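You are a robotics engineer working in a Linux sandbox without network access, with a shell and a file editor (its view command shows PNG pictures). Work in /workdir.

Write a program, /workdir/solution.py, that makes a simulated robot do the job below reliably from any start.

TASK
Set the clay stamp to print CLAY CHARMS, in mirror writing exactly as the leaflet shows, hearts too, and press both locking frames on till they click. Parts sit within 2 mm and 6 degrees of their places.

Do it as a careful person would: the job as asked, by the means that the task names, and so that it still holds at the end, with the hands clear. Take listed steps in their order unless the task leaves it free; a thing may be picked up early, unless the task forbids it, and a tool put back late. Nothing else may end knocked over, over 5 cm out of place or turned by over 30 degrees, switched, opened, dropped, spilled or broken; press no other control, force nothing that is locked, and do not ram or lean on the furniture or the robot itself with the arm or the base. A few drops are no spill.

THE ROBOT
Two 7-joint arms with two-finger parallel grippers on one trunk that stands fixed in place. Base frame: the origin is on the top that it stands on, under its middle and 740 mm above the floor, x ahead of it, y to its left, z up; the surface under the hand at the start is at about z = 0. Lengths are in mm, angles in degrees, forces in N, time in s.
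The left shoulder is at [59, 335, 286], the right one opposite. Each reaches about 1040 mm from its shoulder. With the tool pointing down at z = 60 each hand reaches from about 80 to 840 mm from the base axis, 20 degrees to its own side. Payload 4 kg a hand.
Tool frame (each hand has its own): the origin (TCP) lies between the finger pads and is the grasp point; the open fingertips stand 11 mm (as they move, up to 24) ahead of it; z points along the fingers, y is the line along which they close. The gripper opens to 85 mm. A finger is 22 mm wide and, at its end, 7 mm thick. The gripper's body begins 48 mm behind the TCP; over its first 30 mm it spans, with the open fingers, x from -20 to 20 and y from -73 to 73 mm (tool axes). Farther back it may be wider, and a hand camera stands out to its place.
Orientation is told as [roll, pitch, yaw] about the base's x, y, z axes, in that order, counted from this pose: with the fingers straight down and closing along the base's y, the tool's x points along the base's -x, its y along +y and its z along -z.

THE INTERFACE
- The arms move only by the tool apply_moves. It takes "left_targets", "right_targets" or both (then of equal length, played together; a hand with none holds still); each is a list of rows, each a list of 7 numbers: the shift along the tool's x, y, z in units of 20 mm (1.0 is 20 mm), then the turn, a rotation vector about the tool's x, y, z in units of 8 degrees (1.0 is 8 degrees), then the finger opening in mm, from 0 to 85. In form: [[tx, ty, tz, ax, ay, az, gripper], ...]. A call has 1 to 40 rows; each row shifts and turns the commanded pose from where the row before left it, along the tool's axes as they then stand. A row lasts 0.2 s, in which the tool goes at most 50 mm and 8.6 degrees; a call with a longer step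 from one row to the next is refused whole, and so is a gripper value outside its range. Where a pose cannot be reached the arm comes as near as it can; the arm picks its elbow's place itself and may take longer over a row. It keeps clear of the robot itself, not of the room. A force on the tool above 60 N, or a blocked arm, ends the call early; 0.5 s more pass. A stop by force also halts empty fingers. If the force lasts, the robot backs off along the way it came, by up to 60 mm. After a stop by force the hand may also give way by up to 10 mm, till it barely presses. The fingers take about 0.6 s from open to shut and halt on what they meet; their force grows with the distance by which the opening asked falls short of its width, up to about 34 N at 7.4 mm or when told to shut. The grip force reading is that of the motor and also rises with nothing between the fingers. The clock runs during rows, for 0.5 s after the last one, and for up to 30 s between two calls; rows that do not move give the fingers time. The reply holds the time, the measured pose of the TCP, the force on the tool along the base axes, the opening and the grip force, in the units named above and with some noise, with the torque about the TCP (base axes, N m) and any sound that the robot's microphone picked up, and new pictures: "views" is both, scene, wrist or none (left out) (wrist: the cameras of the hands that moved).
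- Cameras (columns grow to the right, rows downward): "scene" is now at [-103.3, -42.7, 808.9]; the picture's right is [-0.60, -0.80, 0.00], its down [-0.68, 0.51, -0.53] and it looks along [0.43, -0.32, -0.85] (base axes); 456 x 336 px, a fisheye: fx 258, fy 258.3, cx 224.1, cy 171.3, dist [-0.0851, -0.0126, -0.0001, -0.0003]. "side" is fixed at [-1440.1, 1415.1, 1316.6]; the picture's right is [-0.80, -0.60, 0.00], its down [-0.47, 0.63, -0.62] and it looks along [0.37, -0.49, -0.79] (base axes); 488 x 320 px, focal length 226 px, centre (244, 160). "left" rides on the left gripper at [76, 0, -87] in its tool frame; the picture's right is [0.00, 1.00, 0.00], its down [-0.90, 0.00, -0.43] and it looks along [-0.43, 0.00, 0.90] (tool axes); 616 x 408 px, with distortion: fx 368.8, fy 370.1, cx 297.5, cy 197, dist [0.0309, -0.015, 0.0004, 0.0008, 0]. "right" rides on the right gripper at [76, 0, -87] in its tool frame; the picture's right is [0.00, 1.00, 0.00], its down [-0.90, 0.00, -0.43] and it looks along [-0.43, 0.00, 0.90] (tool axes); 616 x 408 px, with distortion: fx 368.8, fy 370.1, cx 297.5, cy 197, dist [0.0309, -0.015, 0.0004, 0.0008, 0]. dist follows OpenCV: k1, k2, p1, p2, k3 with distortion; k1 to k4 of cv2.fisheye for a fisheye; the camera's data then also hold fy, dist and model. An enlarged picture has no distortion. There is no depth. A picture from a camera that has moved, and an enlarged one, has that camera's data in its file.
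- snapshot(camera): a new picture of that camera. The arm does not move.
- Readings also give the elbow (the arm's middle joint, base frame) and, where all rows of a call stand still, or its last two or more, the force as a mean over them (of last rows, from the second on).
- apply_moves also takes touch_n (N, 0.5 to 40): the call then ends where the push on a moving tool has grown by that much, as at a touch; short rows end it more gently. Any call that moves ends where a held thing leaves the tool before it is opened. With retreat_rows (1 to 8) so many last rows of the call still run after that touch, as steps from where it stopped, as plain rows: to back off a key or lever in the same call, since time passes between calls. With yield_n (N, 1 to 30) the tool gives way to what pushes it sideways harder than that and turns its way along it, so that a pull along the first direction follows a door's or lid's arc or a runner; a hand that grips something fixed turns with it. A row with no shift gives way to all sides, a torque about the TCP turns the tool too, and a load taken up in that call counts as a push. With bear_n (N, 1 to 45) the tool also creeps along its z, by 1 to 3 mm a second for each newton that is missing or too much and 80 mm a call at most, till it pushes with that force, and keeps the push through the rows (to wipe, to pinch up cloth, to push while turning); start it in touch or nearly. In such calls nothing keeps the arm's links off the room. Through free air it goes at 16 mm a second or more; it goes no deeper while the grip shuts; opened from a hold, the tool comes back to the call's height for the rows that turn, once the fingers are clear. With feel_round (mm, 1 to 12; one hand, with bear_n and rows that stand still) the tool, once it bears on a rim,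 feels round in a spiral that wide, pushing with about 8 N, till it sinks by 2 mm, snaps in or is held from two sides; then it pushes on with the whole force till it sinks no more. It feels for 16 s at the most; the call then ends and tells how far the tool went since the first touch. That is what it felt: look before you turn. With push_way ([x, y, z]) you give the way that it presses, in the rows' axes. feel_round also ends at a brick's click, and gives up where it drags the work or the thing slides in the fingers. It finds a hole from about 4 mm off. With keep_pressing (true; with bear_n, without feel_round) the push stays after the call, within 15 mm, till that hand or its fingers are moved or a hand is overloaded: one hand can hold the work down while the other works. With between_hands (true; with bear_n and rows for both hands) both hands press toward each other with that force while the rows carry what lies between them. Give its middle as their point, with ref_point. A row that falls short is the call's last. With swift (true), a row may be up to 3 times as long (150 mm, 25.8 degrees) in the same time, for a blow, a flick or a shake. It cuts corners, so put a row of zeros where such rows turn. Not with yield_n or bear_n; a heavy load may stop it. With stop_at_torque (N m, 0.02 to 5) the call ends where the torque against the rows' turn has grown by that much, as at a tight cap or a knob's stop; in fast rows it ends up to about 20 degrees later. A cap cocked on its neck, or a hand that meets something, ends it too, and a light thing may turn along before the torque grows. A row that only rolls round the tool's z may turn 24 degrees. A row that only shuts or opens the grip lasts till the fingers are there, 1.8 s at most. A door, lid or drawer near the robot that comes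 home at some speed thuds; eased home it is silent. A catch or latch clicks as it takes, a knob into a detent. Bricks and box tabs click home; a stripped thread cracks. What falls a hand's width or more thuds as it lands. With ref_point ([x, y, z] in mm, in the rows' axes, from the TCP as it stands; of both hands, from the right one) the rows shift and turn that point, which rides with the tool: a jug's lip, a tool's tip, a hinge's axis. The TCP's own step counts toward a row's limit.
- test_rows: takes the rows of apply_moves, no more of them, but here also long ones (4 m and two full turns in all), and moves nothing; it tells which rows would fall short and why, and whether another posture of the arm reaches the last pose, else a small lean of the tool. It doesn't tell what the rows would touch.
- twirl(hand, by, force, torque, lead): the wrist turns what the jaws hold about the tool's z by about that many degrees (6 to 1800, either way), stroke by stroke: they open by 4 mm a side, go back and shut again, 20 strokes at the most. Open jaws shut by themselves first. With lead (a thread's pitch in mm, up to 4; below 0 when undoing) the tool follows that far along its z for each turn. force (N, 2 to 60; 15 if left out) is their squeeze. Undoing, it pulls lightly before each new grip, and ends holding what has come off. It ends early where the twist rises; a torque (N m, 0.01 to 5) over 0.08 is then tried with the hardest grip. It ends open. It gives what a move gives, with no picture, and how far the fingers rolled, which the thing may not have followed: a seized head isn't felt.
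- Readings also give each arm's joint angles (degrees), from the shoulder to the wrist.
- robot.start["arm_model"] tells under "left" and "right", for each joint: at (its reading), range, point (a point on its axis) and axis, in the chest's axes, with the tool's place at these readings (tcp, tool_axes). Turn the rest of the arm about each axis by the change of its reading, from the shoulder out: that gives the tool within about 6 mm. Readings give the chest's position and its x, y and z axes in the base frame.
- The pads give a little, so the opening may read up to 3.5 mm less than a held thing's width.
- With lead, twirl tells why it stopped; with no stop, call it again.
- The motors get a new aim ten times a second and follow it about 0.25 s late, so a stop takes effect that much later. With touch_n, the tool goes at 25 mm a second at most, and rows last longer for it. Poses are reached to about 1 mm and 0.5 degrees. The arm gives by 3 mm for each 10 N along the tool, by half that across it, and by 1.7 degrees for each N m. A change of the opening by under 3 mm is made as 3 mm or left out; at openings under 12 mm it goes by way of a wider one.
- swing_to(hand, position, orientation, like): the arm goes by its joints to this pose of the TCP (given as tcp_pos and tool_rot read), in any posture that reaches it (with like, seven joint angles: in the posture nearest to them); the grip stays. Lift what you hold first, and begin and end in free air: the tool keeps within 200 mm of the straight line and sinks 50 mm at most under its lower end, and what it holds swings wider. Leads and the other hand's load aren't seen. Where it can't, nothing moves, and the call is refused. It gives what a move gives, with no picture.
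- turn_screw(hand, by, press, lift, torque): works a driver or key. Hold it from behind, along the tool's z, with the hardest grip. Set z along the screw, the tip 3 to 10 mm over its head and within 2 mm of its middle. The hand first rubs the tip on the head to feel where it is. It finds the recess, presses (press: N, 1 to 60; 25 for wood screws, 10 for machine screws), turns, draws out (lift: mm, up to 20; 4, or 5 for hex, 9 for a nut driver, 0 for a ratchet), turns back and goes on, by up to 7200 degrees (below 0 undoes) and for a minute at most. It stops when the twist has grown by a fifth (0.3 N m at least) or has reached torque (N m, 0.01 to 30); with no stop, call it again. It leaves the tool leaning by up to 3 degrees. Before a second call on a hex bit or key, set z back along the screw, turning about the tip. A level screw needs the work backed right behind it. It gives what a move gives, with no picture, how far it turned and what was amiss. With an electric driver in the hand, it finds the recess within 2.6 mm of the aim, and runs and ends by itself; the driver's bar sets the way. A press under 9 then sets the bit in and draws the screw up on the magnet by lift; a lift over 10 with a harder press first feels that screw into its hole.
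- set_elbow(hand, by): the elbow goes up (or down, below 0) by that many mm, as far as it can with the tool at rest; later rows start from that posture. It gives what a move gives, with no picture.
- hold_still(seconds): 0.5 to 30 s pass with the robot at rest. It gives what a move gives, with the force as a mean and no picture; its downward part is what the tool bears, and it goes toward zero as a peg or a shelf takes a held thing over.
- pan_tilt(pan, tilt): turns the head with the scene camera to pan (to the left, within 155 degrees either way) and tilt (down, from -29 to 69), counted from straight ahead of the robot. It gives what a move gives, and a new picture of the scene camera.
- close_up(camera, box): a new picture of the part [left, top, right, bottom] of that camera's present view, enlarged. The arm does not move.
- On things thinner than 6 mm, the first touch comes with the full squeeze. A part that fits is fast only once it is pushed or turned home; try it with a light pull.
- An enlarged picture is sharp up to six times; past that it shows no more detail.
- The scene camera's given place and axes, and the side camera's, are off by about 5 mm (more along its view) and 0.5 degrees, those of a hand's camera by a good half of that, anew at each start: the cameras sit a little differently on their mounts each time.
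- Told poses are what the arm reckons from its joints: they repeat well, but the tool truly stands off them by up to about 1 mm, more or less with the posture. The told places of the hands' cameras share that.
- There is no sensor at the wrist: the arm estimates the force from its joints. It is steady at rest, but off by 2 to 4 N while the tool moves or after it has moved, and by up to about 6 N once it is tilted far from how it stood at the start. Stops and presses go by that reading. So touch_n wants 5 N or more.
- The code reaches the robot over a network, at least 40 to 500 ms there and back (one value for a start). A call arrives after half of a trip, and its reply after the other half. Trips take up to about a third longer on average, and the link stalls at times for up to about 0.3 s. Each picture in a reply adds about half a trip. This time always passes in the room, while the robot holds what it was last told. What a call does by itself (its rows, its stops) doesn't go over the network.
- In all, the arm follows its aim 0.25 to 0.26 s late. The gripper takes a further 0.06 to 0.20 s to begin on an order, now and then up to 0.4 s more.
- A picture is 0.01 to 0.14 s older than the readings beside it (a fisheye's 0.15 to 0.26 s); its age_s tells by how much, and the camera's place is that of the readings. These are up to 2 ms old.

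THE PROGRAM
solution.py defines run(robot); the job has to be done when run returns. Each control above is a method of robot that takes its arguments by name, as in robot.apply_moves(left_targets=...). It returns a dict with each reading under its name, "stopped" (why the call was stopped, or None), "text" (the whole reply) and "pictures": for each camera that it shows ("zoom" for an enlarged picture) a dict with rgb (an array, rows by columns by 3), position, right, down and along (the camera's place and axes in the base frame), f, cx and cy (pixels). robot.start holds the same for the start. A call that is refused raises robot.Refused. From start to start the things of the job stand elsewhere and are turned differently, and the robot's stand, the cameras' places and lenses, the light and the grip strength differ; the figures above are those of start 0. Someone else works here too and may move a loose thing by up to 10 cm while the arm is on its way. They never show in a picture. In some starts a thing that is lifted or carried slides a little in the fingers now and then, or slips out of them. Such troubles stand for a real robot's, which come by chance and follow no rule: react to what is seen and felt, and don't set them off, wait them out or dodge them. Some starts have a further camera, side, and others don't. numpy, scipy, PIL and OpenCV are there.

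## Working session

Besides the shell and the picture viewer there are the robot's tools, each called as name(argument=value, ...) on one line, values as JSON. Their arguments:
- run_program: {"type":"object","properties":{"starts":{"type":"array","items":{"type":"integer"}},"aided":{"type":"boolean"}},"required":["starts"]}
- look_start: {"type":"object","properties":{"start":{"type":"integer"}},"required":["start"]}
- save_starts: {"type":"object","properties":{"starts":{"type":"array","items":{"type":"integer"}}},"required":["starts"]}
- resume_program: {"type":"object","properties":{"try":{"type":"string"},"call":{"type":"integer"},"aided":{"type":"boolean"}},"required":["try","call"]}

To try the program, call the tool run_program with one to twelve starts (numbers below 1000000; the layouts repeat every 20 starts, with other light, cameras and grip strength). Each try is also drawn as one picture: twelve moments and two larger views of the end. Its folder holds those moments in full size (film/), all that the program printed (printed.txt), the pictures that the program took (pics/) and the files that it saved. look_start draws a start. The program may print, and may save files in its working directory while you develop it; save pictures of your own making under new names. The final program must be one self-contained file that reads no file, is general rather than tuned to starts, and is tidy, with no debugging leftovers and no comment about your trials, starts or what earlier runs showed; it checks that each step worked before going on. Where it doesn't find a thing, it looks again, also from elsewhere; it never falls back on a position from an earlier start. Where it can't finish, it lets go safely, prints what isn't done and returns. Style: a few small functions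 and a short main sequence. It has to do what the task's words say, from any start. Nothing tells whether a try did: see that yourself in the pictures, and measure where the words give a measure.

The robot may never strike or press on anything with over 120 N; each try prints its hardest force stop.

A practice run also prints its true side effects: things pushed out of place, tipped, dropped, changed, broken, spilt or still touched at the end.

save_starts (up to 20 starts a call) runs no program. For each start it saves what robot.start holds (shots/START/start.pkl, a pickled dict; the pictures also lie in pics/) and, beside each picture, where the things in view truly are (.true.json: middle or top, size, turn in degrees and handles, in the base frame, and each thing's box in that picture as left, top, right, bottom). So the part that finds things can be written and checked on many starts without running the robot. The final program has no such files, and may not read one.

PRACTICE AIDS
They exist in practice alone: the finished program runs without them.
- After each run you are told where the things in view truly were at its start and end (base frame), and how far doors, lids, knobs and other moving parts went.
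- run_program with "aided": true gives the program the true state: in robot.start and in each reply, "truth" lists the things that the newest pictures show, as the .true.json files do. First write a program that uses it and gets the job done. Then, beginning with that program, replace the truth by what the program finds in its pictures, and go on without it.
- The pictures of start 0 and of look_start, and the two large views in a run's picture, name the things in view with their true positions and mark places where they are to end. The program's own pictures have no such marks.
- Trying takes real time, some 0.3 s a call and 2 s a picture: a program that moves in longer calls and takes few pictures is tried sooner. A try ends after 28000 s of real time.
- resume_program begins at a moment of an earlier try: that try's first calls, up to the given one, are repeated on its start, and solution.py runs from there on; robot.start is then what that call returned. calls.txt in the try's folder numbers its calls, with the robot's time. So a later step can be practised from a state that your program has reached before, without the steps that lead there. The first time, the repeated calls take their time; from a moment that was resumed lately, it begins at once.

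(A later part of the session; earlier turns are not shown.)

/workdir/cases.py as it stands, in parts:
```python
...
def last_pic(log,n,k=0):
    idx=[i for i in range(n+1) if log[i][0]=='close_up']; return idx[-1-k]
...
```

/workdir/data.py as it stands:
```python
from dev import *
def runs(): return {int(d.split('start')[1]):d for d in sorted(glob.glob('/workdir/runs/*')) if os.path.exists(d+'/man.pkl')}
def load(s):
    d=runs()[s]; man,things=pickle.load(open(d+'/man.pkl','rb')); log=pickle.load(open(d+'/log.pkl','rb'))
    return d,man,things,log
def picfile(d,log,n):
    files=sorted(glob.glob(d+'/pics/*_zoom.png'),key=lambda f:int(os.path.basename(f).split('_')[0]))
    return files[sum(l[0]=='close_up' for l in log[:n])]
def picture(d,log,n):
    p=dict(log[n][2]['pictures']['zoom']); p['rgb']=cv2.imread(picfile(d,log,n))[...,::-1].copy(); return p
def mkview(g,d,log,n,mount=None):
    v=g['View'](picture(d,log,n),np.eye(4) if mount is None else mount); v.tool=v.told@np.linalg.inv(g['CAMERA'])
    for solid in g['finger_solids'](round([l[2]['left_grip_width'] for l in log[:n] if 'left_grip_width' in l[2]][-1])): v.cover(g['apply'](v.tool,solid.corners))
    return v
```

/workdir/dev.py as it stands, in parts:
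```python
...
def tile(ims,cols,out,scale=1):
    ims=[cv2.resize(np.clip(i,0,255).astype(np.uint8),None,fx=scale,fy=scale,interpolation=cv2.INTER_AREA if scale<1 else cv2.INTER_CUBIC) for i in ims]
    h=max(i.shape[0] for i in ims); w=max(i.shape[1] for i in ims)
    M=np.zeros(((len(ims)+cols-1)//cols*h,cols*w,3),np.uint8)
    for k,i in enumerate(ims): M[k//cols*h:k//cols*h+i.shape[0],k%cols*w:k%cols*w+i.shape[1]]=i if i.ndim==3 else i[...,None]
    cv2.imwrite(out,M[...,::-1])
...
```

run_program(starts=[34,42,44,50,51,52,53,55,56,57,59])

```text
start 34: the program ran to its end; ended at 867 s after 494 calls; force stops 0; side effects: none; picture: runs/021_start34/film.png
truly, at the start (base frame, mm): steel stamp plate middle [495.0, -49.0, 22.0], turned 10.0 degrees; heart stamp middle [670.0, 51.0, 23.0], turned 4.0 degrees; letter c stamp middle [361.0, -10.0, 23.0], turned -4.0 degrees; letter l stamp middle [160.0, -92.0, 23.0], turned 0.0 degrees; letter a stamp middle [639.0, -125.0, 23.0], turned -105.0 degrees; letter y stamp middle [794.0, -156.0, 23.0], turned -158.0 degrees; heart stamp middle [383.0, 151.0, 12.0], turned 13.0 degrees; letter c stamp middle [210.0, -12.0, 23.0], turned -53.0 degrees; letter h stamp middle [839.0, 60.0, 23.0], turned -153.0 degrees; letter a stamp middle [687.0, -55.0, 23.0], turned 52.0 degrees; letter r stamp middle [434.0, 117.0, 23.0], turned -176.0 degrees; letter m stamp middle [602.0, 69.0, 23.0], turned -10.0 degrees; letter s stamp middle [142.0, -16.0, 23.0], turned 139.0 degrees; locking frame middle [470.0, -145.0, 14.0], turned -180.0 degrees; locking frame middle [470.0, 70.0, 14.0], turned -180.0 degrees; letter t stamp middle [250.0, -100.0, 23.0], turned -6.0 degrees
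truly, at the end (base frame, mm): steel stamp plate middle [495.0, -49.0, 22.0], turned 10.0 degrees; heart stamp middle [558.0, -64.0, 31.0], turned -170.0 degrees; letter c stamp middle [465.0, -81.0, 31.0], turned -170.0 degrees; letter a stamp middle [511.0, -73.0, 31.0], turned -170.0 degrees; letter y stamp middle [535.0, -68.0, 31.0], turned -170.0 degrees; heart stamp middle [442.0, -85.0, 31.0], turned -169.0 degrees; letter c stamp middle [433.0, -34.0, 31.0], turned -170.0 degrees; letter h stamp middle [456.0, -30.0, 31.0], turned -170.0 degrees; letter a stamp middle [479.0, -26.0, 31.0], turned -169.0 degrees; letter r stamp middle [502.0, -22.0, 31.0], turned -170.0 degrees; letter m stamp middle [525.0, -17.0, 31.0], turned -170.0 degrees; locking frame middle [500.0, -75.0, 32.0], turned -170.0 degrees; locking frame middle [491.0, -24.0, 32.0], turned -169.0 degrees; stamp ware board middle [470.0, -30.0, 5.0], turned -180.0 degrees; letter e stamp middle [690.0, -100.0, 23.0], turned 171.0 degrees; letter t stamp middle [250.0, -100.0, 23.0], turned -6.0 degrees
calls 495 pics 141 sim 867 real 1446

start 42: the program ran to its end; ended at 1300 s after 751 calls; force stops 0; side effects: none; picture: runs/021_start42/film.png
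truly, at the start (base frame, mm): steel stamp plate middle [470.0, -40.0, 22.0], turned -180.0 degrees; heart stamp middle [661.0, -7.0, 23.0], turned -103.0 degrees; letter c stamp middle [135.0, -46.0, 23.0], turned -8.0 degrees; letter l stamp middle [294.0, -179.0, 23.0], turned 30.0 degrees; letter a stamp middle [598.0, -5.0, 23.0], turned 151.0 degrees; letter y stamp middle [744.0, -149.0, 23.0], turned 167.0 degrees; letter c stamp middle [230.0, -38.0, 23.0], turned 145.0 degrees; letter h stamp middle [805.0, 16.0, 23.0], turned -18.0 degrees; letter a stamp middle [639.0, -60.0, 23.0], turned 16.0 degrees; letter r stamp middle [186.0, -145.0, 23.0], turned 18.0 degrees; letter m stamp middle [586.0, -53.0, 23.0], turned 77.0 degrees; letter s stamp middle [401.0, -123.0, 23.0], turned -79.0 degrees; locking frame middle [535.0, -184.0, 13.0], turned 158.0 degrees; locking frame middle [470.0, 70.0, 14.0], turned -180.0 degrees; stamp ware board middle [470.0, -30.0, 5.0], turned -180.0 degrees; letter t stamp middle [250.0, -100.0, 23.0], turned -6.0 degrees
truly, at the end (base frame, mm): steel stamp plate middle [470.0, -41.0, 22.0], turned -180.0 degrees; heart stamp middle [529.0, -67.0, 31.0], turned -180.0 degrees; letter c stamp middle [411.0, -15.0, 31.0], turned -180.0 degrees; letter a stamp middle [482.0, -67.0, 31.0], turned -180.0 degrees; letter h stamp middle [435.0, -15.0, 31.0], turned 0.0 degrees; letter a stamp middle [459.0, -15.0, 31.0], turned -180.0 degrees; letter r stamp middle [482.0, -15.0, 31.0], turned -179.0 degrees; letter m stamp middle [505.0, -15.0, 31.0], turned 180.0 degrees; letter s stamp middle [529.0, -15.0, 31.0], turned 0.0 degrees; locking frame middle [535.0, -185.0, 13.0], turned 158.0 degrees; locking frame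 middle [470.0, 70.0, 14.0], turned -180.0 degrees; stamp ware board middle [470.0, -30.0, 5.0], turned -180.0 degrees; letter t stamp middle [250.0, -100.0, 23.0], turned -6.0 degrees
Looking again: stopped in row 7 (left hand): the held thing left the tool; the commanded pose is now the measured one
Looking again: a frame is not where it was
Looking again: a frame can't be reached
Looking again: a frame can't be reached
Looking again: a frame can't be reached
Looking again: a frame can't be reached
Looking again: a frame can't be reached
Looking again: a frame can't be reached
Looking again: a frame can't be reached
Looking again: a frame can't be reached
Looking again: a frame can't be reached
Looking again: a frame can't be reached
Looking again: a frame can't be reached
Not done: the frame of row 1
Not done: the frame of row 2
calls 752 pics 372 sim 1300 real 2550

start 44: the program ran to its end; ended at 802 s after 475 calls; force stops 0; side effects: none; picture: runs/021_start44/film.png
truly, at the start (base frame, mm): steel stamp plate middle [470.0, -40.0, 22.0], turned -180.0 degrees; heart stamp middle [690.0, 22.0, 23.0], turned -164.0 degrees; letter c stamp middle [300.0, -95.0, 23.0], turned 38.0 degrees; letter l stamp middle [128.0, 75.0, 23.0], turned -122.0 degrees; letter a stamp middle [667.0, -52.0, 23.0], turned 115.0 degrees; letter y stamp middle [773.0, -171.0, 23.0], turned 4.0 degrees; heart stamp middle [170.0, -105.0, 23.0], turned -134.0 degrees; letter c stamp middle [129.0, -35.0, 23.0], turned -138.0 degrees; letter h stamp middle [772.0, 51.0, 23.0], turned -160.0 degrees; letter a stamp middle [616.0, -75.0, 23.0], turned 0.0 degrees; letter r stamp middle [308.0, 81.0, 23.0], turned -144.0 degrees; letter m stamp middle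 [652.0, 9.0, 23.0], turned -174.0 degrees; letter s stamp middle [330.0, 31.0, 23.0], turned -147.0 degrees; locking frame middle [475.0, -189.0, 13.0], turned 156.0 degrees; locking frame middle [470.0, 70.0, 14.0], turned -180.0 degrees; letter t stamp middle [250.0, -100.0, 23.0], turned -6.0 degrees
truly, at the end (base frame, mm): steel stamp plate middle [471.0, -40.0, 22.0], turned -180.0 degrees; heart stamp middle [530.0, -66.0, 31.0], turned -180.0 degrees; letter c stamp middle [435.0, -66.0, 31.0], turned 180.0 degrees; letter a stamp middle [459.0, -14.0, 31.0], turned 180.0 degrees; letter c stamp middle [412.0, -14.0, 31.0], turned 180.0 degrees; letter h stamp middle [436.0, -14.0, 31.0], turned 180.0 degrees; letter a stamp middle [483.0, -66.0, 31.0], turned -180.0 degrees; letter r stamp middle [482.0, -14.0, 31.0], turned -180.0 degrees; letter m stamp middle [506.0, -14.0, 31.0], turned -180.0 degrees; letter s stamp middle [529.0, -14.0, 31.0], turned -180.0 degrees; locking frame middle [471.0, -66.0, 32.0], turned -180.0 degrees; locking frame middle [471.0, -14.0, 32.0], turned -180.0 degrees; stamp ware board middle [470.0, -30.0, 5.0], turned -180.0 degrees; letter t stamp middle [250.0, -100.0, 23.0], turned -6.0 degrees; letter e stamp middle [690.0, -100.0, 23.0], turned 171.0 degrees
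Looking again: a stamp is not where it was
Looking again: a frame can't be reached
calls 476 pics 165 sim 802 real 1484

start 50: the program ran to its end; ended at 721 s after 455 calls; force stops 0; side effects: none; picture: runs/021_start50/film.png
truly, at the start (base frame, mm): steel stamp plate middle [470.0, -40.0, 22.0], turned -180.0 degrees; heart stamp middle [687.0, -2.0, 23.0], turned 80.0 degrees; letter c stamp middle [199.0, -133.0, 23.0], turned -17.0 degrees; letter l stamp middle [344.0, 55.0, 23.0], turned -78.0 degrees; letter a stamp middle [657.0, 41.0, 23.0], turned -2.0 degrees; letter y stamp middle [793.0, -146.0, 23.0], turned -135.0 degrees; heart stamp middle [250.0, -145.0, 23.0], turned 139.0 degrees; letter c stamp middle [154.0, 16.0, 23.0], turned -39.0 degrees; letter h stamp middle [733.0, 30.0, 23.0], turned -137.0 degrees; letter a stamp middle [590.0, -71.0, 23.0], turned 90.0 degrees; letter r stamp middle [177.0, -89.0, 23.0], turned -137.0 degrees; letter m stamp middle [613.0, -115.0, 23.0], turned -165.0 degrees; letter s stamp middle [236.0, 16.0, 23.0], turned 115.0 degrees; locking frame middle [482.0, -157.0, 14.0], turned -13.0 degrees; locking frame middle [470.0, 70.0, 14.0], turned -180.0 degrees; letter e stamp middle [690.0, -100.0, 23.0], turned 171.0 degrees
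truly, at the end (base frame, mm): steel stamp plate middle [471.0, -40.0, 22.0], turned -180.0 degrees; heart stamp middle [529.0, -66.0, 31.0], turned 180.0 degrees; letter l stamp middle [459.0, -66.0, 31.0], turned -180.0 degrees; letter a stamp middle [459.0, -15.0, 31.0], turned -180.0 degrees; letter y stamp middle [506.0, -66.0, 31.0], turned 180.0 degrees; heart stamp middle [412.0, -67.0, 31.0], turned -180.0 degrees; letter c stamp middle [412.0, -14.0, 31.0], turned -180.0 degrees; letter h stamp middle [435.0, -14.0, 31.0], turned 0.0 degrees; letter a stamp middle [482.0, -67.0, 31.0], turned 180.0 degrees; letter r stamp middle [482.0, -15.0, 31.0], turned -180.0 degrees; letter m stamp middle [506.0, -14.0, 31.0], turned -180.0 degrees; locking frame middle [471.0, -66.0, 32.0], turned 0.0 degrees; locking frame middle [471.0, -14.0, 32.0], turned -180.0 degrees; stamp ware board middle [470.0, -30.0, 5.0], turned -180.0 degrees; letter e stamp middle [690.0, -100.0, 23.0], turned 171.0 degrees; letter t stamp middle [250.0, -100.0, 23.0], turned -6.0 degrees
Looking again: a stamp is not where it was
calls 456 pics 143 sim 721 real 1297

start 51: the program ran to its end; ended at 1324 s after 809 calls; force stops 0; side effects: none; picture: runs/021_start51/film.png
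truly, at the start (base frame, mm): steel stamp plate middle [470.0, -40.0, 22.0], turned -180.0 degrees; heart stamp middle [684.0, 46.0, 23.0], turned -123.0 degrees; letter c stamp middle [203.0, -77.0, 23.0], turned -162.0 degrees; letter l stamp middle [148.0, -34.0, 23.0], turned 153.0 degrees; letter a stamp middle [597.0, -96.0, 23.0], turned 47.0 degrees; letter y stamp middle [655.0, -165.0, 23.0], turned 118.0 degrees; heart stamp middle [283.0, -167.0, 23.0], turned 73.0 degrees; letter c stamp middle [289.0, 80.0, 23.0], turned -159.0 degrees; letter h stamp middle [740.0, 19.0, 23.0], turned -3.0 degrees; letter a stamp middle [687.0, -31.0, 23.0], turned 112.0 degrees; letter r stamp middle [133.0, -86.0, 23.0], turned -37.0 degrees; letter m stamp middle [613.0, 78.0, 23.0], turned 173.0 degrees; letter s stamp middle [461.0, 117.0, 23.0], turned 10.0 degrees; locking frame middle [456.0, -179.0, 14.0], turned -166.0 degrees; locking frame middle [470.0, 70.0, 14.0], turned -180.0 degrees; letter t stamp middle [250.0, -100.0, 23.0], turned -6.0 degrees
truly, at the end (base frame, mm): steel stamp plate middle [471.0, -41.0, 22.0], turned -180.0 degrees; heart stamp middle [412.0, -67.0, 31.0], turned 180.0 degrees; letter c stamp middle [412.0, -15.0, 31.0], turned -179.0 degrees; letter a stamp middle [483.0, -66.0, 31.0], turned 180.0 degrees; letter y stamp middle [506.0, -66.0, 31.0], turned 180.0 degrees; letter h stamp middle [435.0, -15.0, 31.0], turned 0.0 degrees; letter a stamp middle [459.0, -15.0, 31.0], turned -180.0 degrees; letter r stamp middle [483.0, -15.0, 31.0], turned -180.0 degrees; letter m stamp middle [506.0, -15.0, 31.0], turned -180.0 degrees; letter s stamp middle [529.0, -15.0, 31.0], turned 0.0 degrees; locking frame middle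 [471.0, -67.0, 32.0], turned -180.0 degrees; locking frame middle [461.0, 33.0, 22.0], turned -176.0 degrees; stamp ware board middle [470.0, -30.0, 5.0], turned -180.0 degrees; letter e stamp middle [690.0, -100.0, 23.0], turned 171.0 degrees; letter t stamp middle [250.0, -100.0, 23.0], turned -6.0 degrees
Looking again: stopped in row 5 (left hand): the held thing left the tool; the commanded pose is now the measured one
Looking again: stopped in row 5 (left hand): the held thing left the tool; the commanded pose is now the measured one
Looking again: a frame can't be reached
Looking again: a frame can't be reached
Looking again: a frame can't be reached
Looking again: a frame can't be reached
Looking again: a frame can't be reached
Looking again: a frame can't be reached
Looking again: a frame can't be reached
Looking again: a frame can't be reached
Looking again: a frame can't be reached
Looking again: a frame can't be reached
Looking again: a frame can't be reached
Not done: the frame of row 2
calls 810 pics 376 sim 1323 real 2411

start 52: the program ran to its end; ended at 774 s after 485 calls; force stops 0; side effects: none; picture: runs/021_start52/film.png
truly, at the start (base frame, mm): steel stamp plate middle [470.0, -40.0, 22.0], turned -180.0 degrees; heart stamp middle [677.0, -43.0, 23.0], turned -158.0 degrees; letter c stamp middle [193.0, -115.0, 23.0], turned 171.0 degrees; letter l stamp middle [135.0, 60.0, 23.0], turned 51.0 degrees; letter a stamp middle [618.0, -7.0, 23.0], turned 36.0 degrees; letter y stamp middle [831.0, -32.0, 23.0], turned 124.0 degrees; heart stamp middle [296.0, 104.0, 23.0], turned -79.0 degrees; letter c stamp middle [274.0, 59.0, 23.0], turned -40.0 degrees; letter h stamp middle [823.0, 103.0, 23.0], turned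 169.0 degrees; letter a stamp middle [625.0, -53.0, 23.0], turned -159.0 degrees; letter r stamp middle [556.0, -213.0, 10.0], turned -162.0 degrees; letter m stamp middle [649.0, 55.0, 23.0], turned -155.0 degrees; locking frame middle [470.0, -145.0, 14.0], turned -180.0 degrees; locking frame middle [470.0, 70.0, 14.0], turned -180.0 degrees; letter t stamp middle [250.0, -100.0, 23.0], turned -6.0 degrees; stamp ware board middle [470.0, -30.0, 5.0], turned -180.0 degrees
truly, at the end (base frame, mm): steel stamp plate middle [470.0, -40.0, 22.0], turned -180.0 degrees; letter c stamp middle [412.0, -14.0, 31.0], turned 180.0 degrees; letter a stamp middle [482.0, -66.0, 31.0], turned 180.0 degrees; letter y stamp middle [506.0, -66.0, 31.0], turned 180.0 degrees; letter h stamp middle [435.0, -14.0, 31.0], turned 180.0 degrees; letter a stamp middle [459.0, -14.0, 31.0], turned -180.0 degrees; letter r stamp middle [482.0, -14.0, 31.0], turned 180.0 degrees; letter m stamp middle [506.0, -14.0, 31.0], turned -180.0 degrees; locking frame middle [470.0, -66.0, 32.0], turned -180.0 degrees; locking frame middle [470.0, -14.0, 32.0], turned -180.0 degrees; stamp ware board middle [470.0, -30.0, 5.0], turned -180.0 degrees; letter e stamp middle [690.0, -100.0, 23.0], turned 171.0 degrees; letter t stamp middle [250.0, -100.0, 23.0], turned -6.0 degrees; clay stamp leaflet middle [824.0, -302.0, 133.0], turned -178.0 degrees
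calls 486 pics 154 sim 774 real 1390

start 53: the program ran to its end; ended at 874 s after 446 calls; force stops 0; side effects: none; picture: runs/021_start53/film.png
truly, at the start (base frame, mm): steel stamp plate middle [470.0, -40.0, 22.0], turned -180.0 degrees; heart stamp middle [641.0, 74.0, 23.0], turned -20.0 degrees; letter c stamp middle [141.0, 84.0, 23.0], turned -130.0 degrees; letter l stamp middle [198.0, 61.0, 23.0], turned -141.0 degrees; letter a stamp middle [598.0, -3.0, 23.0], turned -124.0 degrees; letter y stamp middle [748.0, -46.0, 23.0], turned -61.0 degrees; heart stamp middle [283.0, -167.0, 23.0], turned 15.0 degrees; letter c stamp middle [304.0, 117.0, 23.0], turned 123.0 degrees; letter h stamp middle [734.0, 101.0, 23.0], turned 151.0 degrees; letter a stamp middle [616.0, -119.0, 23.0], turned -56.0 degrees; letter r stamp middle [117.0, 26.0, 23.0], turned -29.0 degrees; letter m stamp middle [590.0, 45.0, 23.0], turned 126.0 degrees; letter s stamp middle [369.0, 154.0, 11.0], turned 159.0 degrees; locking frame middle [469.0, -181.0, 14.0], turned 136.0 degrees; locking frame middle [470.0, 70.0, 14.0], turned -180.0 degrees; clay stamp leaflet middle [829.0, -299.0, 133.0], turned -178.0 degrees
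truly, at the end (base frame, mm): steel stamp plate middle [471.0, -41.0, 22.0], turned 180.0 degrees; heart stamp middle [530.0, -67.0, 31.0], turned -180.0 degrees; letter c stamp middle [412.0, -15.0, 31.0], turned 180.0 degrees; letter a stamp middle [483.0, -67.0, 31.0], turned 180.0 degrees; letter y stamp middle [506.0, -67.0, 31.0], turned -180.0 degrees; letter h stamp middle [436.0, -15.0, 31.0], turned 180.0 degrees; letter a stamp middle [459.0, -15.0, 31.0], turned 180.0 degrees; letter r stamp middle [483.0, -15.0, 31.0], turned -179.0 degrees; letter m stamp middle [506.0, -15.0, 31.0], turned -180.0 degrees; locking frame middle [471.0, -67.0, 32.0], turned 180.0 degrees; locking frame middle [471.0, -15.0, 32.0], turned -180.0 degrees; stamp ware board middle [470.0, -30.0, 5.0], turned -180.0 degrees; letter e stamp middle [690.0, -100.0, 23.0], turned 171.0 degrees; letter t stamp middle [250.0, -100.0, 23.0], turned -6.0 degrees
calls 447 pics 137 sim 874 real 1543

start 55: the program ran to its end; ended at 867 s after 486 calls; force stops 0; side effects: none; picture: runs/021_start55/film.png
truly, at the start (base frame, mm): steel stamp plate middle [470.0, -40.0, 22.0], turned 180.0 degrees; heart stamp middle [678.0, -32.0, 23.0], turned -105.0 degrees; letter c stamp middle [136.0, -52.0, 23.0], turned -174.0 degrees; letter l stamp middle [200.0, 7.0, 23.0], turned -30.0 degrees; letter a stamp middle [589.0, -4.0, 23.0], turned 124.0 degrees; letter y stamp middle [735.0, -157.0, 23.0], turned 65.0 degrees; heart stamp middle [115.0, 17.0, 23.0], turned -19.0 degrees; letter c stamp middle [303.0, 36.0, 23.0], turned 147.0 degrees; letter h stamp middle [792.0, 27.0, 23.0], turned 57.0 degrees; letter a stamp middle [663.0, 8.0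, 23.0], turned 169.0 degrees; letter r stamp middle [218.0, -148.0, 23.0], turned 150.0 degrees; letter m stamp middle [595.0, 76.0, 23.0], turned -134.0 degrees; letter s stamp middle [468.0, 152.0, 11.0], turned 150.0 degrees; locking frame middle [408.0, -189.0, 13.0], turned -54.0 degrees; locking frame middle [470.0, 70.0, 14.0], turned -180.0 degrees; stamp ware board middle [470.0, -30.0, 5.0], turned 180.0 degrees
truly, at the end (base frame, mm): steel stamp plate middle [470.0, -41.0, 22.0], turned -180.0 degrees; heart stamp middle [529.0, -67.0, 31.0], turned -179.0 degrees; letter c stamp middle [411.0, -15.0, 31.0], turned 180.0 degrees; letter a stamp middle [482.0, -66.0, 31.0], turned -180.0 degrees; letter y stamp middle [506.0, -67.0, 31.0], turned 180.0 degrees; letter h stamp middle [435.0, -15.0, 31.0], turned 0.0 degrees; letter a stamp middle [458.0, -14.0, 31.0], turned -180.0 degrees; letter r stamp middle [482.0, -15.0, 31.0], turned 180.0 degrees; letter m stamp middle [505.0, -14.0, 31.0], turned -180.0 degrees; letter s stamp middle [529.0, -15.0, 31.0], turned -180.0 degrees; locking frame middle [470.0, -67.0, 32.0], turned 0.0 degrees; locking frame middle [470.0, -15.0, 32.0], turned -180.0 degrees; stamp ware board middle [470.0, -30.0, 5.0], turned -180.0 degrees; letter e stamp middle [690.0, -100.0, 23.0], turned 171.0 degrees; letter t stamp middle [250.0, -100.0, 23.0], turned -6.0 degrees
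Looking again: a stamp is not where it was
calls 487 pics 154 sim 867 real 1507

start 56: the program ran to its end; ended at 566 s after 259 calls; force stops 0; side effects: none; picture: runs/021_start56/film.png
truly, at the start (base frame, mm): steel stamp plate middle [472.0, -42.0, 22.0], turned -179.0 degrees; heart stamp middle [662.0, -55.0, 23.0], turned -40.0 degrees; letter c stamp middle [146.0, -29.0, 23.0], turned -111.0 degrees; letter l stamp middle [351.0, -63.0, 23.0], turned 21.0 degrees; letter a stamp middle [607.0, -8.0, 23.0], turned -65.0 degrees; letter y stamp middle [849.0, -97.0, 23.0], turned -5.0 degrees; heart stamp middle [213.0, 36.0, 23.0], turned 94.0 degrees; letter h stamp middle [723.0, 72.0, 23.0], turned 176.0 degrees; letter a stamp middle [682.0, -10.0, 23.0], turned -180.0 degrees; letter r stamp middle [301.0, 55.0, 23.0], turned 1.0 degrees; letter m stamp middle [605.0, -75.0, 23.0], turned 47.0 degrees; letter s stamp middle [265.0, 0.0, 23.0], turned -118.0 degrees; locking frame middle [543.0, -166.0, 14.0], turned 154.0 degrees; locking frame middle [470.0, 68.0, 14.0], turned -179.0 degrees; stamp ware board middle [471.0, -32.0, 5.0], turned -179.0 degrees; letter t stamp middle [253.0, -106.0, 23.0], turned -5.0 degrees
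truly, at the end (base frame, mm): steel stamp plate middle [472.0, -42.0, 22.0], turned -179.0 degrees; letter c stamp middle [146.0, -29.0, 23.0], turned -111.0 degrees; letter l stamp middle [351.0, -63.0, 23.0], turned 21.0 degrees; letter a stamp middle [607.0, -8.0, 23.0], turned -65.0 degrees; letter y stamp middle [849.0, -97.0, 23.0], turned -5.0 degrees; heart stamp middle [213.0, 36.0, 23.0], turned 94.0 degrees; letter c stamp middle [225.0, -151.0, 23.0], turned -27.0 degrees; letter h stamp middle [723.0, 72.0, 23.0], turned 176.0 degrees; letter a stamp middle [682.0, -10.0, 23.0], turned -180.0 degrees; letter r stamp middle [301.0, 55.0, 23.0], turned 1.0 degrees; letter m stamp middle [605.0, -75.0, 23.0], turned 47.0 degrees; letter s stamp middle [265.0, 0.0, 23.0], turned -118.0 degrees; locking frame middle [543.0, -166.0, 14.0], turned 154.0 degrees; locking frame middle [470.0, 68.0, 14.0], turned -179.0 degrees; clay stamp leaflet middle [868.0, -304.0, 133.0], turned 180.0 degrees; stamp ware board middle [471.0, -32.0, 5.0], turned -179.0 degrees
Looking again: no stamp Y is in sight
Looking again: no stamp Y is in sight
Looking again: no stamp Y is in sight
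Looking again: no stamp Y is in sight
Looking again: no stamp Y is in sight
Looking again: no stamp Y is in sight
Looking again: no stamp Y is in sight
Looking again: no stamp Y is in sight
Looking again: no stamp Y is in sight
Looking again: no stamp Y is in sight
Looking again: no stamp Y is in sight
Looking again: no stamp Y is in sight
Looking again: no stamp Y is in sight
Not done: the stamp Y in row 1, pocket 2
Not done: the stamp A in row 1, pocket 3
Not done: the stamp L in row 1, pocket 4
Not done: the stamp C in row 1, pocket 5
Not done: the stamp * in row 1, pocket 6
Not done: the stamp S in row 2, pocket 1
Not done: the stamp M in row 2, pocket 2
Not done: the stamp R in row 2, pocket 3
Not done: the stamp A in row 2, pocket 4
Not done: the stamp H in row 2, pocket 5
Not done: the stamp C in row 2, pocket 6
Not done: the frame of row 1
Not done: the frame of row 2
calls 260 pics 127 sim 566 real 1021

start 57: the program ran to its end; ended at 970 s after 511 calls; force stops 0; side effects: none; picture: runs/021_start57/film.png
truly, at the start (base frame, mm): steel stamp plate middle [470.0, -40.0, 22.0], turned -180.0 degrees; heart stamp middle [652.0, -21.0, 23.0], turned 113.0 degrees; letter c stamp middle [194.0, -83.0, 23.0], turned -97.0 degrees; letter l stamp middle [125.0, -77.0, 23.0], turned -128.0 degrees; letter a stamp middle [611.0, -50.0, 23.0], turned -14.0 degrees; letter y stamp middle [731.0, -171.0, 23.0], turned -71.0 degrees; heart stamp middle [324.0, 142.0, 10.0], turned -25.0 degrees; letter h stamp middle [834.0, 30.0, 23.0], turned -152.0 degrees; letter a stamp middle [625.0, -100.0, 23.0], turned -173.0 degrees; letter r stamp middle [310.0, -205.0, 11.0], turned 23.0 degrees; letter m stamp middle [626.0, 54.0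, 23.0], turned -40.0 degrees; letter s stamp middle [125.0, 117.0, 23.0], turned -102.0 degrees; locking frame middle [470.0, -145.0, 14.0], turned -180.0 degrees; locking frame middle [470.0, 70.0, 14.0], turned -180.0 degrees; stamp ware board middle [470.0, -30.0, 5.0], turned -180.0 degrees; letter e stamp middle [690.0, -100.0, 23.0], turned 171.0 degrees
truly, at the end (base frame, mm): steel stamp plate middle [471.0, -40.0, 22.0], turned 180.0 degrees; heart stamp middle [529.0, -67.0, 31.0], turned 180.0 degrees; letter c stamp middle [412.0, -15.0, 31.0], turned 180.0 degrees; letter a stamp middle [483.0, -66.0, 31.0], turned 180.0 degrees; letter h stamp middle [435.0, -14.0, 31.0], turned 180.0 degrees; letter a stamp middle [459.0, -14.0, 31.0], turned 180.0 degrees; letter r stamp middle [482.0, -15.0, 31.0], turned 180.0 degrees; letter m stamp middle [506.0, -15.0, 31.0], turned 180.0 degrees; locking frame middle [471.0, -66.0, 32.0], turned 180.0 degrees; locking frame middle [471.0, -14.0, 32.0], turned 180.0 degrees; stamp ware board middle [470.0, -30.0, 5.0], turned -180.0 degrees; letter e stamp middle [690.0, -100.0, 23.0], turned 171.0 degrees
calls 512 pics 143 sim 970 real 1635

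start 59: the program ran to its end; ended at 881 s after 475 calls; force stops 0; side effects: none; picture: runs/021_start59/film.png
truly, at the start (base frame, mm): steel stamp plate middle [471.0, -37.0, 22.0], turned -180.0 degrees; heart stamp middle [683.0, -45.0, 23.0], turned -147.0 degrees; letter c stamp middle [124.0, 47.0, 23.0], turned 160.0 degrees; letter l stamp middle [319.0, 152.0, 12.0], turned 11.0 degrees; letter a stamp middle [501.0, -119.0, 23.0], turned 165.0 degrees; letter y stamp middle [747.0, -57.0, 23.0], turned 97.0 degrees; heart stamp middle [187.0, -85.0, 23.0], turned 154.0 degrees; letter c stamp middle [125.0, -54.0, 23.0], turned -43.0 degrees; letter h stamp middle [783.0, 40.0, 23.0], turned -126.0 degrees; letter a stamp middle [626.0, -15.0, 23.0], turned 105.0 degrees; letter r stamp middle [336.0, 35.0, 23.0], turned 169.0 degrees; letter m stamp middle [599.0, 28.0, 23.0], turned 7.0 degrees; letter s stamp middle [212.0, 61.0, 23.0], turned -151.0 degrees; locking frame middle [380.0, -170.0, 14.0], turned 18.0 degrees; locking frame middle [471.0, 73.0, 14.0], turned -180.0 degrees; stamp ware board middle [471.0, -27.0, 5.0], turned -180.0 degrees
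truly, at the end (base frame, mm): steel stamp plate middle [472.0, -37.0, 22.0], turned -180.0 degrees; heart stamp middle [530.0, -63.0, 31.0], turned -180.0 degrees; letter c stamp middle [413.0, -11.0, 31.0], turned -179.0 degrees; letter l stamp middle [460.0, -63.0, 31.0], turned -180.0 degrees; letter a stamp middle [483.0, -63.0, 31.0], turned -180.0 degrees; letter h stamp middle [436.0, -11.0, 31.0], turned 180.0 degrees; letter a stamp middle [460.0, -11.0, 31.0], turned 180.0 degrees; letter r stamp middle [483.0, -11.0, 31.0], turned -180.0 degrees; letter m stamp middle [507.0, -11.0, 31.0], turned 180.0 degrees; locking frame middle [472.0, -63.0, 32.0], turned 0.0 degrees; locking frame middle [471.0, -11.0, 32.0], turned -180.0 degrees; stamp ware board middle [471.0, -27.0, 5.0], turned -180.0 degrees; letter e stamp middle [691.0, -97.0, 23.0], turned 171.0 degrees; letter t stamp middle [251.0, -97.0, 23.0], turned -6.0 degrees
calls 476 pics 141 sim 881 real 1610
```

```bash
cd /workdir; for s in 42 44 51; do echo == $s; grep -v "examine 1 None" runs/021_start$s/detail.txt | awk '/plan_frame|inspect/{f=1} f' | grep -v "seated\|fit_plate" | head -32 | cut -c1-260; done; echo == 42 slip;  grep -B8 -A3 "held thing" runs/021_start42/detail.txt | head -24| cut -c1-260
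```

```text
== 42
#385 p117 708s inspect (set(), set())
#385 p117 708s plan_frame 0 (535.6 -183.6 8.9 h-17.6 t0.5) cost 0.3 open 44 lean 1 q0.00
#390 p119 718s TROUBLE in lock_row a frame is not where it was
#400 p123 736s survey plate (471.1 -42.2 8.7 h-179.9 t0.0) stamps T(251,-102) E(691,-101) frames ['(470.5 68.1 9.1 h0.2 t0.7)', '(535.3 -188.5 0.6 h-21.1 t1.0)'] leaflet [ 642. -214.]
#415 p136 748s inspect (set(), set())
#415 p136 748s TROUBLE in plan_frame a frame can't be reached
#439 p151 789s survey plate (470.9 -41.9 9.0 h-180.0 t0.0) stamps T(251,-102) E(691,-101) frames ['(470.9 68.3 8.9 h-0.0 t0.4)', '(535.5 -189.3 0.3 h-21.3 t1.1)'] leaflet [ 642. -214.]
#454 p164 819s inspect (set(), set())
#454 p164 819s TROUBLE in plan_frame a frame can't be reached
#473 p175 856s survey plate (470.9 -42.4 9.1 h-179.7 t0.0) stamps T(251,-102) E(691,-101) frames ['(470.7 68.3 9.0 h0.1 t0.9)', '(540.8 -192.9 0.1 h-18.2 t0.8)'] leaflet [ 642. -214.]
#488 p188 878s inspect (set(), set())
#488 p188 878s TROUBLE in plan_frame a frame can't be reached
#499 p193 895s survey plate (471.0 -42.1 8.9 h-179.9 t0.0) stamps T(251,-102) E(691,-101) frames ['(470.2 68.2 9.0 h0.3 t0.9)', '(534.5 -188.0 0.7 h-20.8 t0.8)'] leaflet [ 642. -214.]
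#514 p206 910s inspect (set(), set())
#514 p206 910s TROUBLE in plan_frame a frame can't be reached
#537 p219 951s survey plate (470.8 -42.0 9.0 h-180.0 t0.0) stamps T(251,-102) E(691,-101) frames ['(470.7 68.3 8.8 h-0.1 t0.2)', '(535.4 -189.4 0.4 h-21.3 t0.8)'] leaflet [ 642. -214.]
#552 p232 975s inspect (set(), set())
#552 p232 975s TROUBLE in plan_frame a frame can't be reached
#571 p243 1013s survey plate (470.9 -42.5 9.1 h-180.0 t0.0) stamps T(251,-102) E(691,-101) frames ['(470.9 68.2 9.1 h0.1 t0.5)', '(533.8 -190.6 0.1 h-17.8 t0.3)'] leaflet [ 642. -214.]
#586 p256 1035s inspect (set(), set())
#586 p256 1035s TROUBLE in plan_frame a frame can't be reached
#596 p260 1052s survey plate (470.8 -42.1 8.9 h-179.9 t0.0) stamps T(251,-102) E(691,-101) frames ['(470.2 68.2 9.1 h0.4 t1.1)', '(536.1 -189.1 0.1 h-21.2 t1.1)'] leaflet [ 642. -214.]
#611 p273 1064s inspect (set(), set())
#611 p273 1064s TROUBLE in plan_frame a frame can't be reached
#634 p287 1102s survey plate (470.8 -42.0 9.0 h-179.9 t0.0) stamps T(251,-102) E(691,-101) frames ['(470.9 68.3 9.0 h-0.0 t0.4)', '(535.5 -189.6 0.3 h-21.3 t1.5)'] leaflet [ 642. -214.]
#649 p300 1131s inspect (set(), set())
#649 p300 1131s TROUBLE in plan_frame a frame can't be reached
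#670 p313 1171s survey plate (470.8 -42.2 9.0 h-179.9 t0.0) stamps T(251,-102) E(691,-101) frames ['(472.6 68.1 8.7 h0.5 t2.7)', '(540.3 -192.6 0.1 h-18.4 t1.0)'] leaflet [ 642. -214.]
#685 p326 1194s inspect (set(), set())
#685 p326 1194s TROUBLE in plan_frame a frame can't be reached
#696 p331 1211s survey plate (470.8 -42.0 8.7 h-179.9 t0.0) stamps T(251,-102) E(691,-101) frames ['(470.2 68.3 9.1 h0.4 t1.0)', '(533.9 -188.0 0.4 h-20.4 t1.5)'] leaflet [ 642. -214.]
#711 p344 1225s inspect (set(), set())
== 44
#372 p114 655s inspect (set(), set())
#372 p114 655s TROUBLE in plan_frame a frame can't be reached
#382 p118 676s survey plate (470.4 -38.6 9.1 h-180.0 t0.0) stamps T(250,-98) E(690,-98) frames ['(469.9 71.7 9.2 h-0.1 t0.9)', '(471.9 -188.4 0.9 h-24.1 t2.0)'] leaflet [ 646. -210.]
#397 p131 688s inspect (set(), set())
#397 p131 688s plan_frame 0 (471.9 -188.4 0.9 h-24.1 t2.0) cost 3.1 open 39 lean 6 q0.00
#402 p133 700s plan_frame 0 (474.4 -188.2 6.8 h-24.6 t7.6) cost 0.2 open 44 lean 8 q0.85
#406 p133 712s take True width 32.0 force [1.1, -0.7, -1.2]
#411 p135 719s measure_load [ 0.3 -0.3  0.6  0.9  1.8 -0.6] q0.77
#413 p135 725s lower True off [ 0.  -0.1  1.1  0.1  0.3 -0.1] force [0.2, -0.6, 0.7]
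#417 p135 732s    stopped: stopped in row 7 (left hand): the force on the tool changed by as much as was asked; the c [0.3, -0.1, -0.1]
#418 p135 734s    SOUND heard: snap
#418 p135 734s press (32,) moved [-0.1 -1.1 -1.8] force [-7.5, 7.1, 31.2]
#419 p135 735s    stopped: stopped in row 2 (left hand): the held thing left the tool; the commanded pose is now the  [-1.1, 1.4, 1.7]
#435 p148 741s inspect (set(), set())
#435 p148 741s plan_frame 1 (469.9 71.7 9.2 h-0.1 t0.9) cost 0.3 open 44 lean 1 q0.95
#441 p150 756s plan_frame 1 (469.3 71.3 9.3 h-0.3 t3.4) cost 0.1 open 44 lean 3 q0.84
#445 p150 767s take True width 32.0 force [0.0, 0.3, -0.4]
#450 p152 773s measure_load [ 1.   0.1 -0.3 -1.5 -0.5  0.1] q0.81
#452 p152 778s lower True off [ 0.7  0.1  2.1  0.4 -0.1  0.3] force [1.2, 1.0, 2.7]
#457 p152 787s    SOUND heard: snap
#457 p152 787s press (32,) moved [ 0.1 -0.9 -1.5] force [-8.6, 6.9, 31.7]
#458 p152 788s    stopped: stopped in row 2 (left hand): the held thing left the tool; the commanded pose is now the  [-0.8, 2.4, 1.2]
#474 p165 795s inspect (set(), set())
== 51
#413 p122 724s inspect (set(), set())
#413 p122 724s plan_frame 0 (455.8 -178.2 9.6 h13.5 t0.1) cost 0.2 open 44 lean 0 q0.00
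#418 p124 733s plan_frame 0 (456.8 -178.8 9.4 h13.6 t0.6) cost 0.1 open 44 lean 1 q0.83
#422 p124 744s take True width 32.0 force [0.9, 0.2, -0.5]
#427 p126 750s measure_load [ 0.4 -0.1 -1.   0.8 -0.2 -0. ] q0.91
#429 p126 754s lower True off [ 0.4 -0.3  1.4  0.4 -0.1  0.1] force [0.5, 0.0, 5.3]
#433 p126 761s    stopped: stopped in row 7 (left hand): the force on the tool changed by as much as was asked; the c [0.5, 0.4, 1.5]
#434 p126 762s    SOUND heard: snap
#434 p126 762s press (32,) moved [ 0.1 -1.  -1.5] force [-7.3, 6.4, 31.8]
#435 p126 764s    stopped: stopped in row 3 (left hand): the held thing left the tool; the commanded pose is now the  [0.1, 0.8, 2.4]
#451 p139 769s inspect (set(), set())
#451 p139 769s plan_frame 1 (473.1 69.8 8.9 h0.3 t2.5) cost 0.3 open 44 lean 2 q0.91
#456 p141 780s plan_frame 1 (470.9 69.9 9.0 h-0.1 t0.8) cost 0.1 open 44 lean 1 q0.83
#460 p141 790s take True width 32.0 force [0.1, 0.1, -0.4]
#463 p141 795s    stopped: stopped in row 5 (left hand): the held thing left the tool; the commanded pose is now the  [0.9, 0.0, 0.1]
#463 p141 795s TROUBLE in look_at_plate stopped in row 5 (left hand): the held thing left the tool; the commanded pose is now the measured one
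#475 p145 813s survey plate (471.5 -40.5 9.0 h180.0 t0.0) stamps T(251,-100) E(691,-99) frames ['(463.8 37.4 9.0 h4.1 t0.5)'] leaflet [ 642. -208.]
#490 p158 825s inspect (set(), set())
#490 p158 825s TROUBLE in plan_frame a frame can't be reached
#509 p168 856s survey plate (471.2 -40.5 9.1 h-180.0 t0.0) stamps T(251,-100) E(691,-99) frames ['(460.6 33.5 8.9 h4.1 t0.4)'] leaflet [ 642. -208.]
#524 p181 881s inspect (set(), set())
#524 p181 881s TROUBLE in plan_frame a frame can't be reached
#545 p193 920s survey plate (471.4 -40.4 9.0 h-179.6 t0.0) stamps T(251,-100) E(691,-99) frames ['(463.5 33.0 9.3 h4.3 t0.6)'] leaflet [ 642. -208.]
#560 p206 942s inspect (set(), set())
#560 p206 942s TROUBLE in plan_frame a frame can't be reached
#571 p210 961s survey plate (471.4 -40.6 9.0 h179.9 t0.0) stamps T(251,-100) E(691,-99) frames ['(463.7 37.4 9.0 h4.1 t0.4)'] leaflet [ 642. -208.]
#586 p223 973s inspect (set(), set())
#586 p223 973s TROUBLE in plan_frame a frame can't be reached
#606 p234 1004s survey plate (471.4 -40.5 9.1 h-180.0 t0.0) stamps T(251,-100) E(691,-99) frames ['(464.2 33.7 8.9 h4.1 t1.0)'] leaflet [ 642. -208.]
#621 p247 1032s inspect (set(), set())
#621 p247 1032s TROUBLE in plan_frame a frame can't be reached
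#640 p258 1069s survey plate (471.2 -40.3 9.1 h-179.9 t0.0) stamps T(251,-100) E(691,-99) frames ['(463.3 33.2 9.1 h4.1 t0.4)'] leaflet [ 642. -208.]
== 42 slip
#69 p33 130s    stopped: stopped in row 11 (left hand): the force on the tool changed by as much as was asked; the  [3.4, -0.4, 2.2]
#70 p33 148s press (8,) moved [-0.4  0.1 -7.6] force [5.3, -1.2, 6.5]
#70 p33 148s lower True off [-0.1 -0.2  0.4  0.3  0.3 -0.2] force [5.3, -1.2, 6.5]
#75 p34 154s seated True q0.86
#75 p34 154s plan_stamp (0, 1) Y direct=False cost 1.1 open 31 lean 30 -> (625.0 60.0 9.0 h180.0 t0.0)
#79 p36 159s examine 2 ('Y', '(744.1 -149.1 9.0 h167.4 t0.0)') q0.90
#79 p36 159s plan_stamp (0, 1) Y direct=False cost 1.1 open 31 lean 30 -> (625.0 60.0 9.0 h180.0 t0.0)
#83 p36 167s take True width 19.1 force [2.8, 0.4, 0.7]
#85 p36 170s    stopped: stopped in row 7 (left hand): the held thing left the tool; the commanded pose is now the  [3.0, -2.0, 3.2]
#85 p36 170s TROUBLE in set_down stopped in row 7 (left hand): the held thing left the tool; the commanded pose is now the measured one
#94 p40 182s fit_plate [-1.   1.7  0.3 -0.1] q0.75
#95 p41 182s examine 1 None q0.19
#96 p42 182s examine 1 None q0.41
```

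```bash
cd /workdir && head -48 runs/021_start56/detail.txt | cut -c1-330; grep -c "examine 1 None" runs/021_start*/detail.txt
```

```text
#14 p4 25s fit_plate [-466.7   41.7    9.1    1.1] q0.71
#22 p7 42s calibrate [1.16, -2.37, 1.16, 0.24, -0.18, -0.1]
#26 p8 60s examine 1 ('C', '(145.5 -28.3 9.0 h-110.9 t0.0)') q0.78
#27 p9 60s examine 1 ('C', '(224.3 -149.8 9.0 h-26.6 t0.0)') q0.87
#28 p10 60s examine 1 ('T', '(252.3 -105.0 9.0 h-4.8 t0.0)') q0.84
#29 p11 60s examine 1 ('*', '(212.1 37.2 9.0 h94.4 t0.0)') q0.80
#30 p12 60s examine 1 ('S', '(264.0 1.3 9.0 h-118.3 t0.0)') q0.86
#32 p13 65s examine 1 ('L', '(350.6 -61.5 9.0 h20.8 t0.0)') q0.91
#33 p14 65s examine 1 ('R', '(299.8 56.6 9.0 h1.6 t0.0)') q0.73
#35 p15 69s examine 1 ('A', '(606.0 -6.4 9.0 h-64.8 t0.0)') q0.83
#36 p16 69s examine 1 ('M', '(604.5 -73.5 9.0 h47.1 t0.0)') q0.88
#37 p17 69s examine 1 None q0.43
#39 p18 77s examine 1 ('Y', '(847.3 -96.2 9.0 h-4.7 t0.0)') q0.85
#40 p19 77s examine 1 ('A', '(680.4 -10.0 9.0 h-179.6 t0.0)') q0.88
#41 p20 77s examine 1 ('H', '(720.7 73.1 9.0 h-4.0 t0.0)') q0.83
#42 p21 77s examine 1 ('E', '(691.4 -97.8 9.0 h172.2 t0.0)') q0.87
#43 p22 77s examine 1 ('*', '(660.3 -54.5 9.0 h-39.8 t0.0)') q0.89
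#44 p23 77s examine 1 None q0.32
#44 p23 77s survey plate (471.3 -41.7 9.0 h-178.8 t0.0) stamps C(145,-28) C(224,-150) T(252,-105) *(212,37) S(264,1) L(351,-62) R(300,57) A(606,-6) M(605,-74) Y(847,-96) A(680,-10) H(721,73) E(691,-98) *(660,-54) frames ['(471.6 68.7 9.0 h1.0 t0.2)', '(545.0 -166.3 9.8 h-26.3 t1.2)'] leaflet [ 648. -208.]
#44 p23 77s plan_stamp (0, 0) * direct=True cost 0.4 open 31 lean 0 -> (530.6 -66.4 17.0 h-178.8 t0.0)
#48 p25 88s examine 2 ('*', '(661.5 -54.2 9.0 h-39.8 t0.0)') q0.93
#48 p25 88s plan_stamp (0, 0) * direct=True cost 0.6 open 31 lean 0 -> (530.6 -66.4 17.0 h-178.8 t0.0)
#52 p25 96s take True width 19.1 force [1.0, -1.5, -0.6]
#56 p26 104s fit_plate [ 0.4 -0.3  0.1  0. ] q0.77
#59 p27 108s measure_load [0.4 0.6 0.5 0.4 0.1 0.3] q0.90
#59 p27 108s fit_plate [ 0.   0.4 -0.1  0.1] q0.93
#61 p27 113s lower True off [-0.4 -0.1  0.3  0.1 -0.2 -0.2] force [1.1, -2.0, 1.0]
#65 p28 117s seated True q0.83
#65 p28 117s plan_stamp (0, 1) Y direct=False cost 1.7 open 31 lean 40 -> (620.0 65.0 9.0 h0.0 t0.0)
#69 p30 123s examine 2 ('A', '(846.8 -96.5 9.0 h175.3 t0.0)') q0.91
#69 p30 123s TROUBLE in set_stamp no stamp Y is in sight
#82 p34 144s fit_plate [-0.1 -0.3  0.  -0.4] q0.71
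#83 p35 144s examine 1 None q0.28
#84 p36 144s examine 1 None q0.42
#88 p37 163s examine 1 None q0.40
#89 p38 163s examine 1 None q0.42
#90 p39 163s examine 1 None q0.50
#91 p40 163s examine 1 None q0.42
#92 p41 163s examine 1 None q0.42
#93 p42 163s examine 1 None q0.40
#94 p43 163s examine 1 None q0.22
#94 p43 163s survey plate (471.0 -41.5 9.0 h-179.1 t0.0) stamps C(145,-28) C(224,-150) T(252,-105) *(212,37) S(264,1) L(351,-62) R(300,57) A(606,-6) M(605,-74) A(680,-10) H(721,73) E(691,-98) A(847,-96) frames ['(471.9 68.4 9.1 h1.2 t0.2)', '(542.6 -164.5 10.0 h-26.2 t0.2)'] leaflet [ 648. -208.]
#94 p43 163s TROUBLE in set_stamp no stamp Y is in sight
#104 p47 198s fit_plate [0.9 0.  0.2 0.3] q0.81
#104 p47 198s survey plate (470.1 -41.5 9.2 h-178.7 t0.0) stamps C(145,-28) C(224,-150) T(252,-105) *(212,37) S(264,1) L(351,-62) R(300,57) A(606,-6) M(605,-74) A(680,-10) H(721,73) E(691,-98) A(847,-96) frames ['(467.1 68.9 9.1 h0.9 t0.7)', '(541.8 -164.9 10.6 h-26.2 t0.1)'] leaflet [ 648. -208.]
#104 p47 198s TROUBLE in set_stamp no stamp Y is in sight
#114 p51 219s fit_plate [-0.2  0.2 -0.  -0.1] q0.79
#116 p52 228s examine 1 None q0.41
runs/021_start34/detail.txt:1
runs/021_start42/detail.txt:80
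runs/021_start44/detail.txt:9
runs/021_start50/detail.txt:6
runs/021_start51/detail.txt:61
runs/021_start52/detail.txt:3
runs/021_start53/detail.txt:3
runs/021_start55/detail.txt:11
runs/021_start56/detail.txt:51
runs/021_start57/detail.txt:1
runs/021_start59/detail.txt:3
```

```bash
cd /workdir && python - <<'E'
from cases import *
ims=[]
for s,n,ks in ((51,490,(12,)),(51,475,(2,)),(42,390,(1,0)),(56,69,(1,0))):
    d=f'runs/021_start{s}'; log=pickle.load(open(d+'/log.pkl','rb'))
    for k in ks: ims.append(picture(d,log,last_pic(log,n,k))['rgb'])
tile(ims,3,'o.png',1)
E
```

```text
(no output)
```

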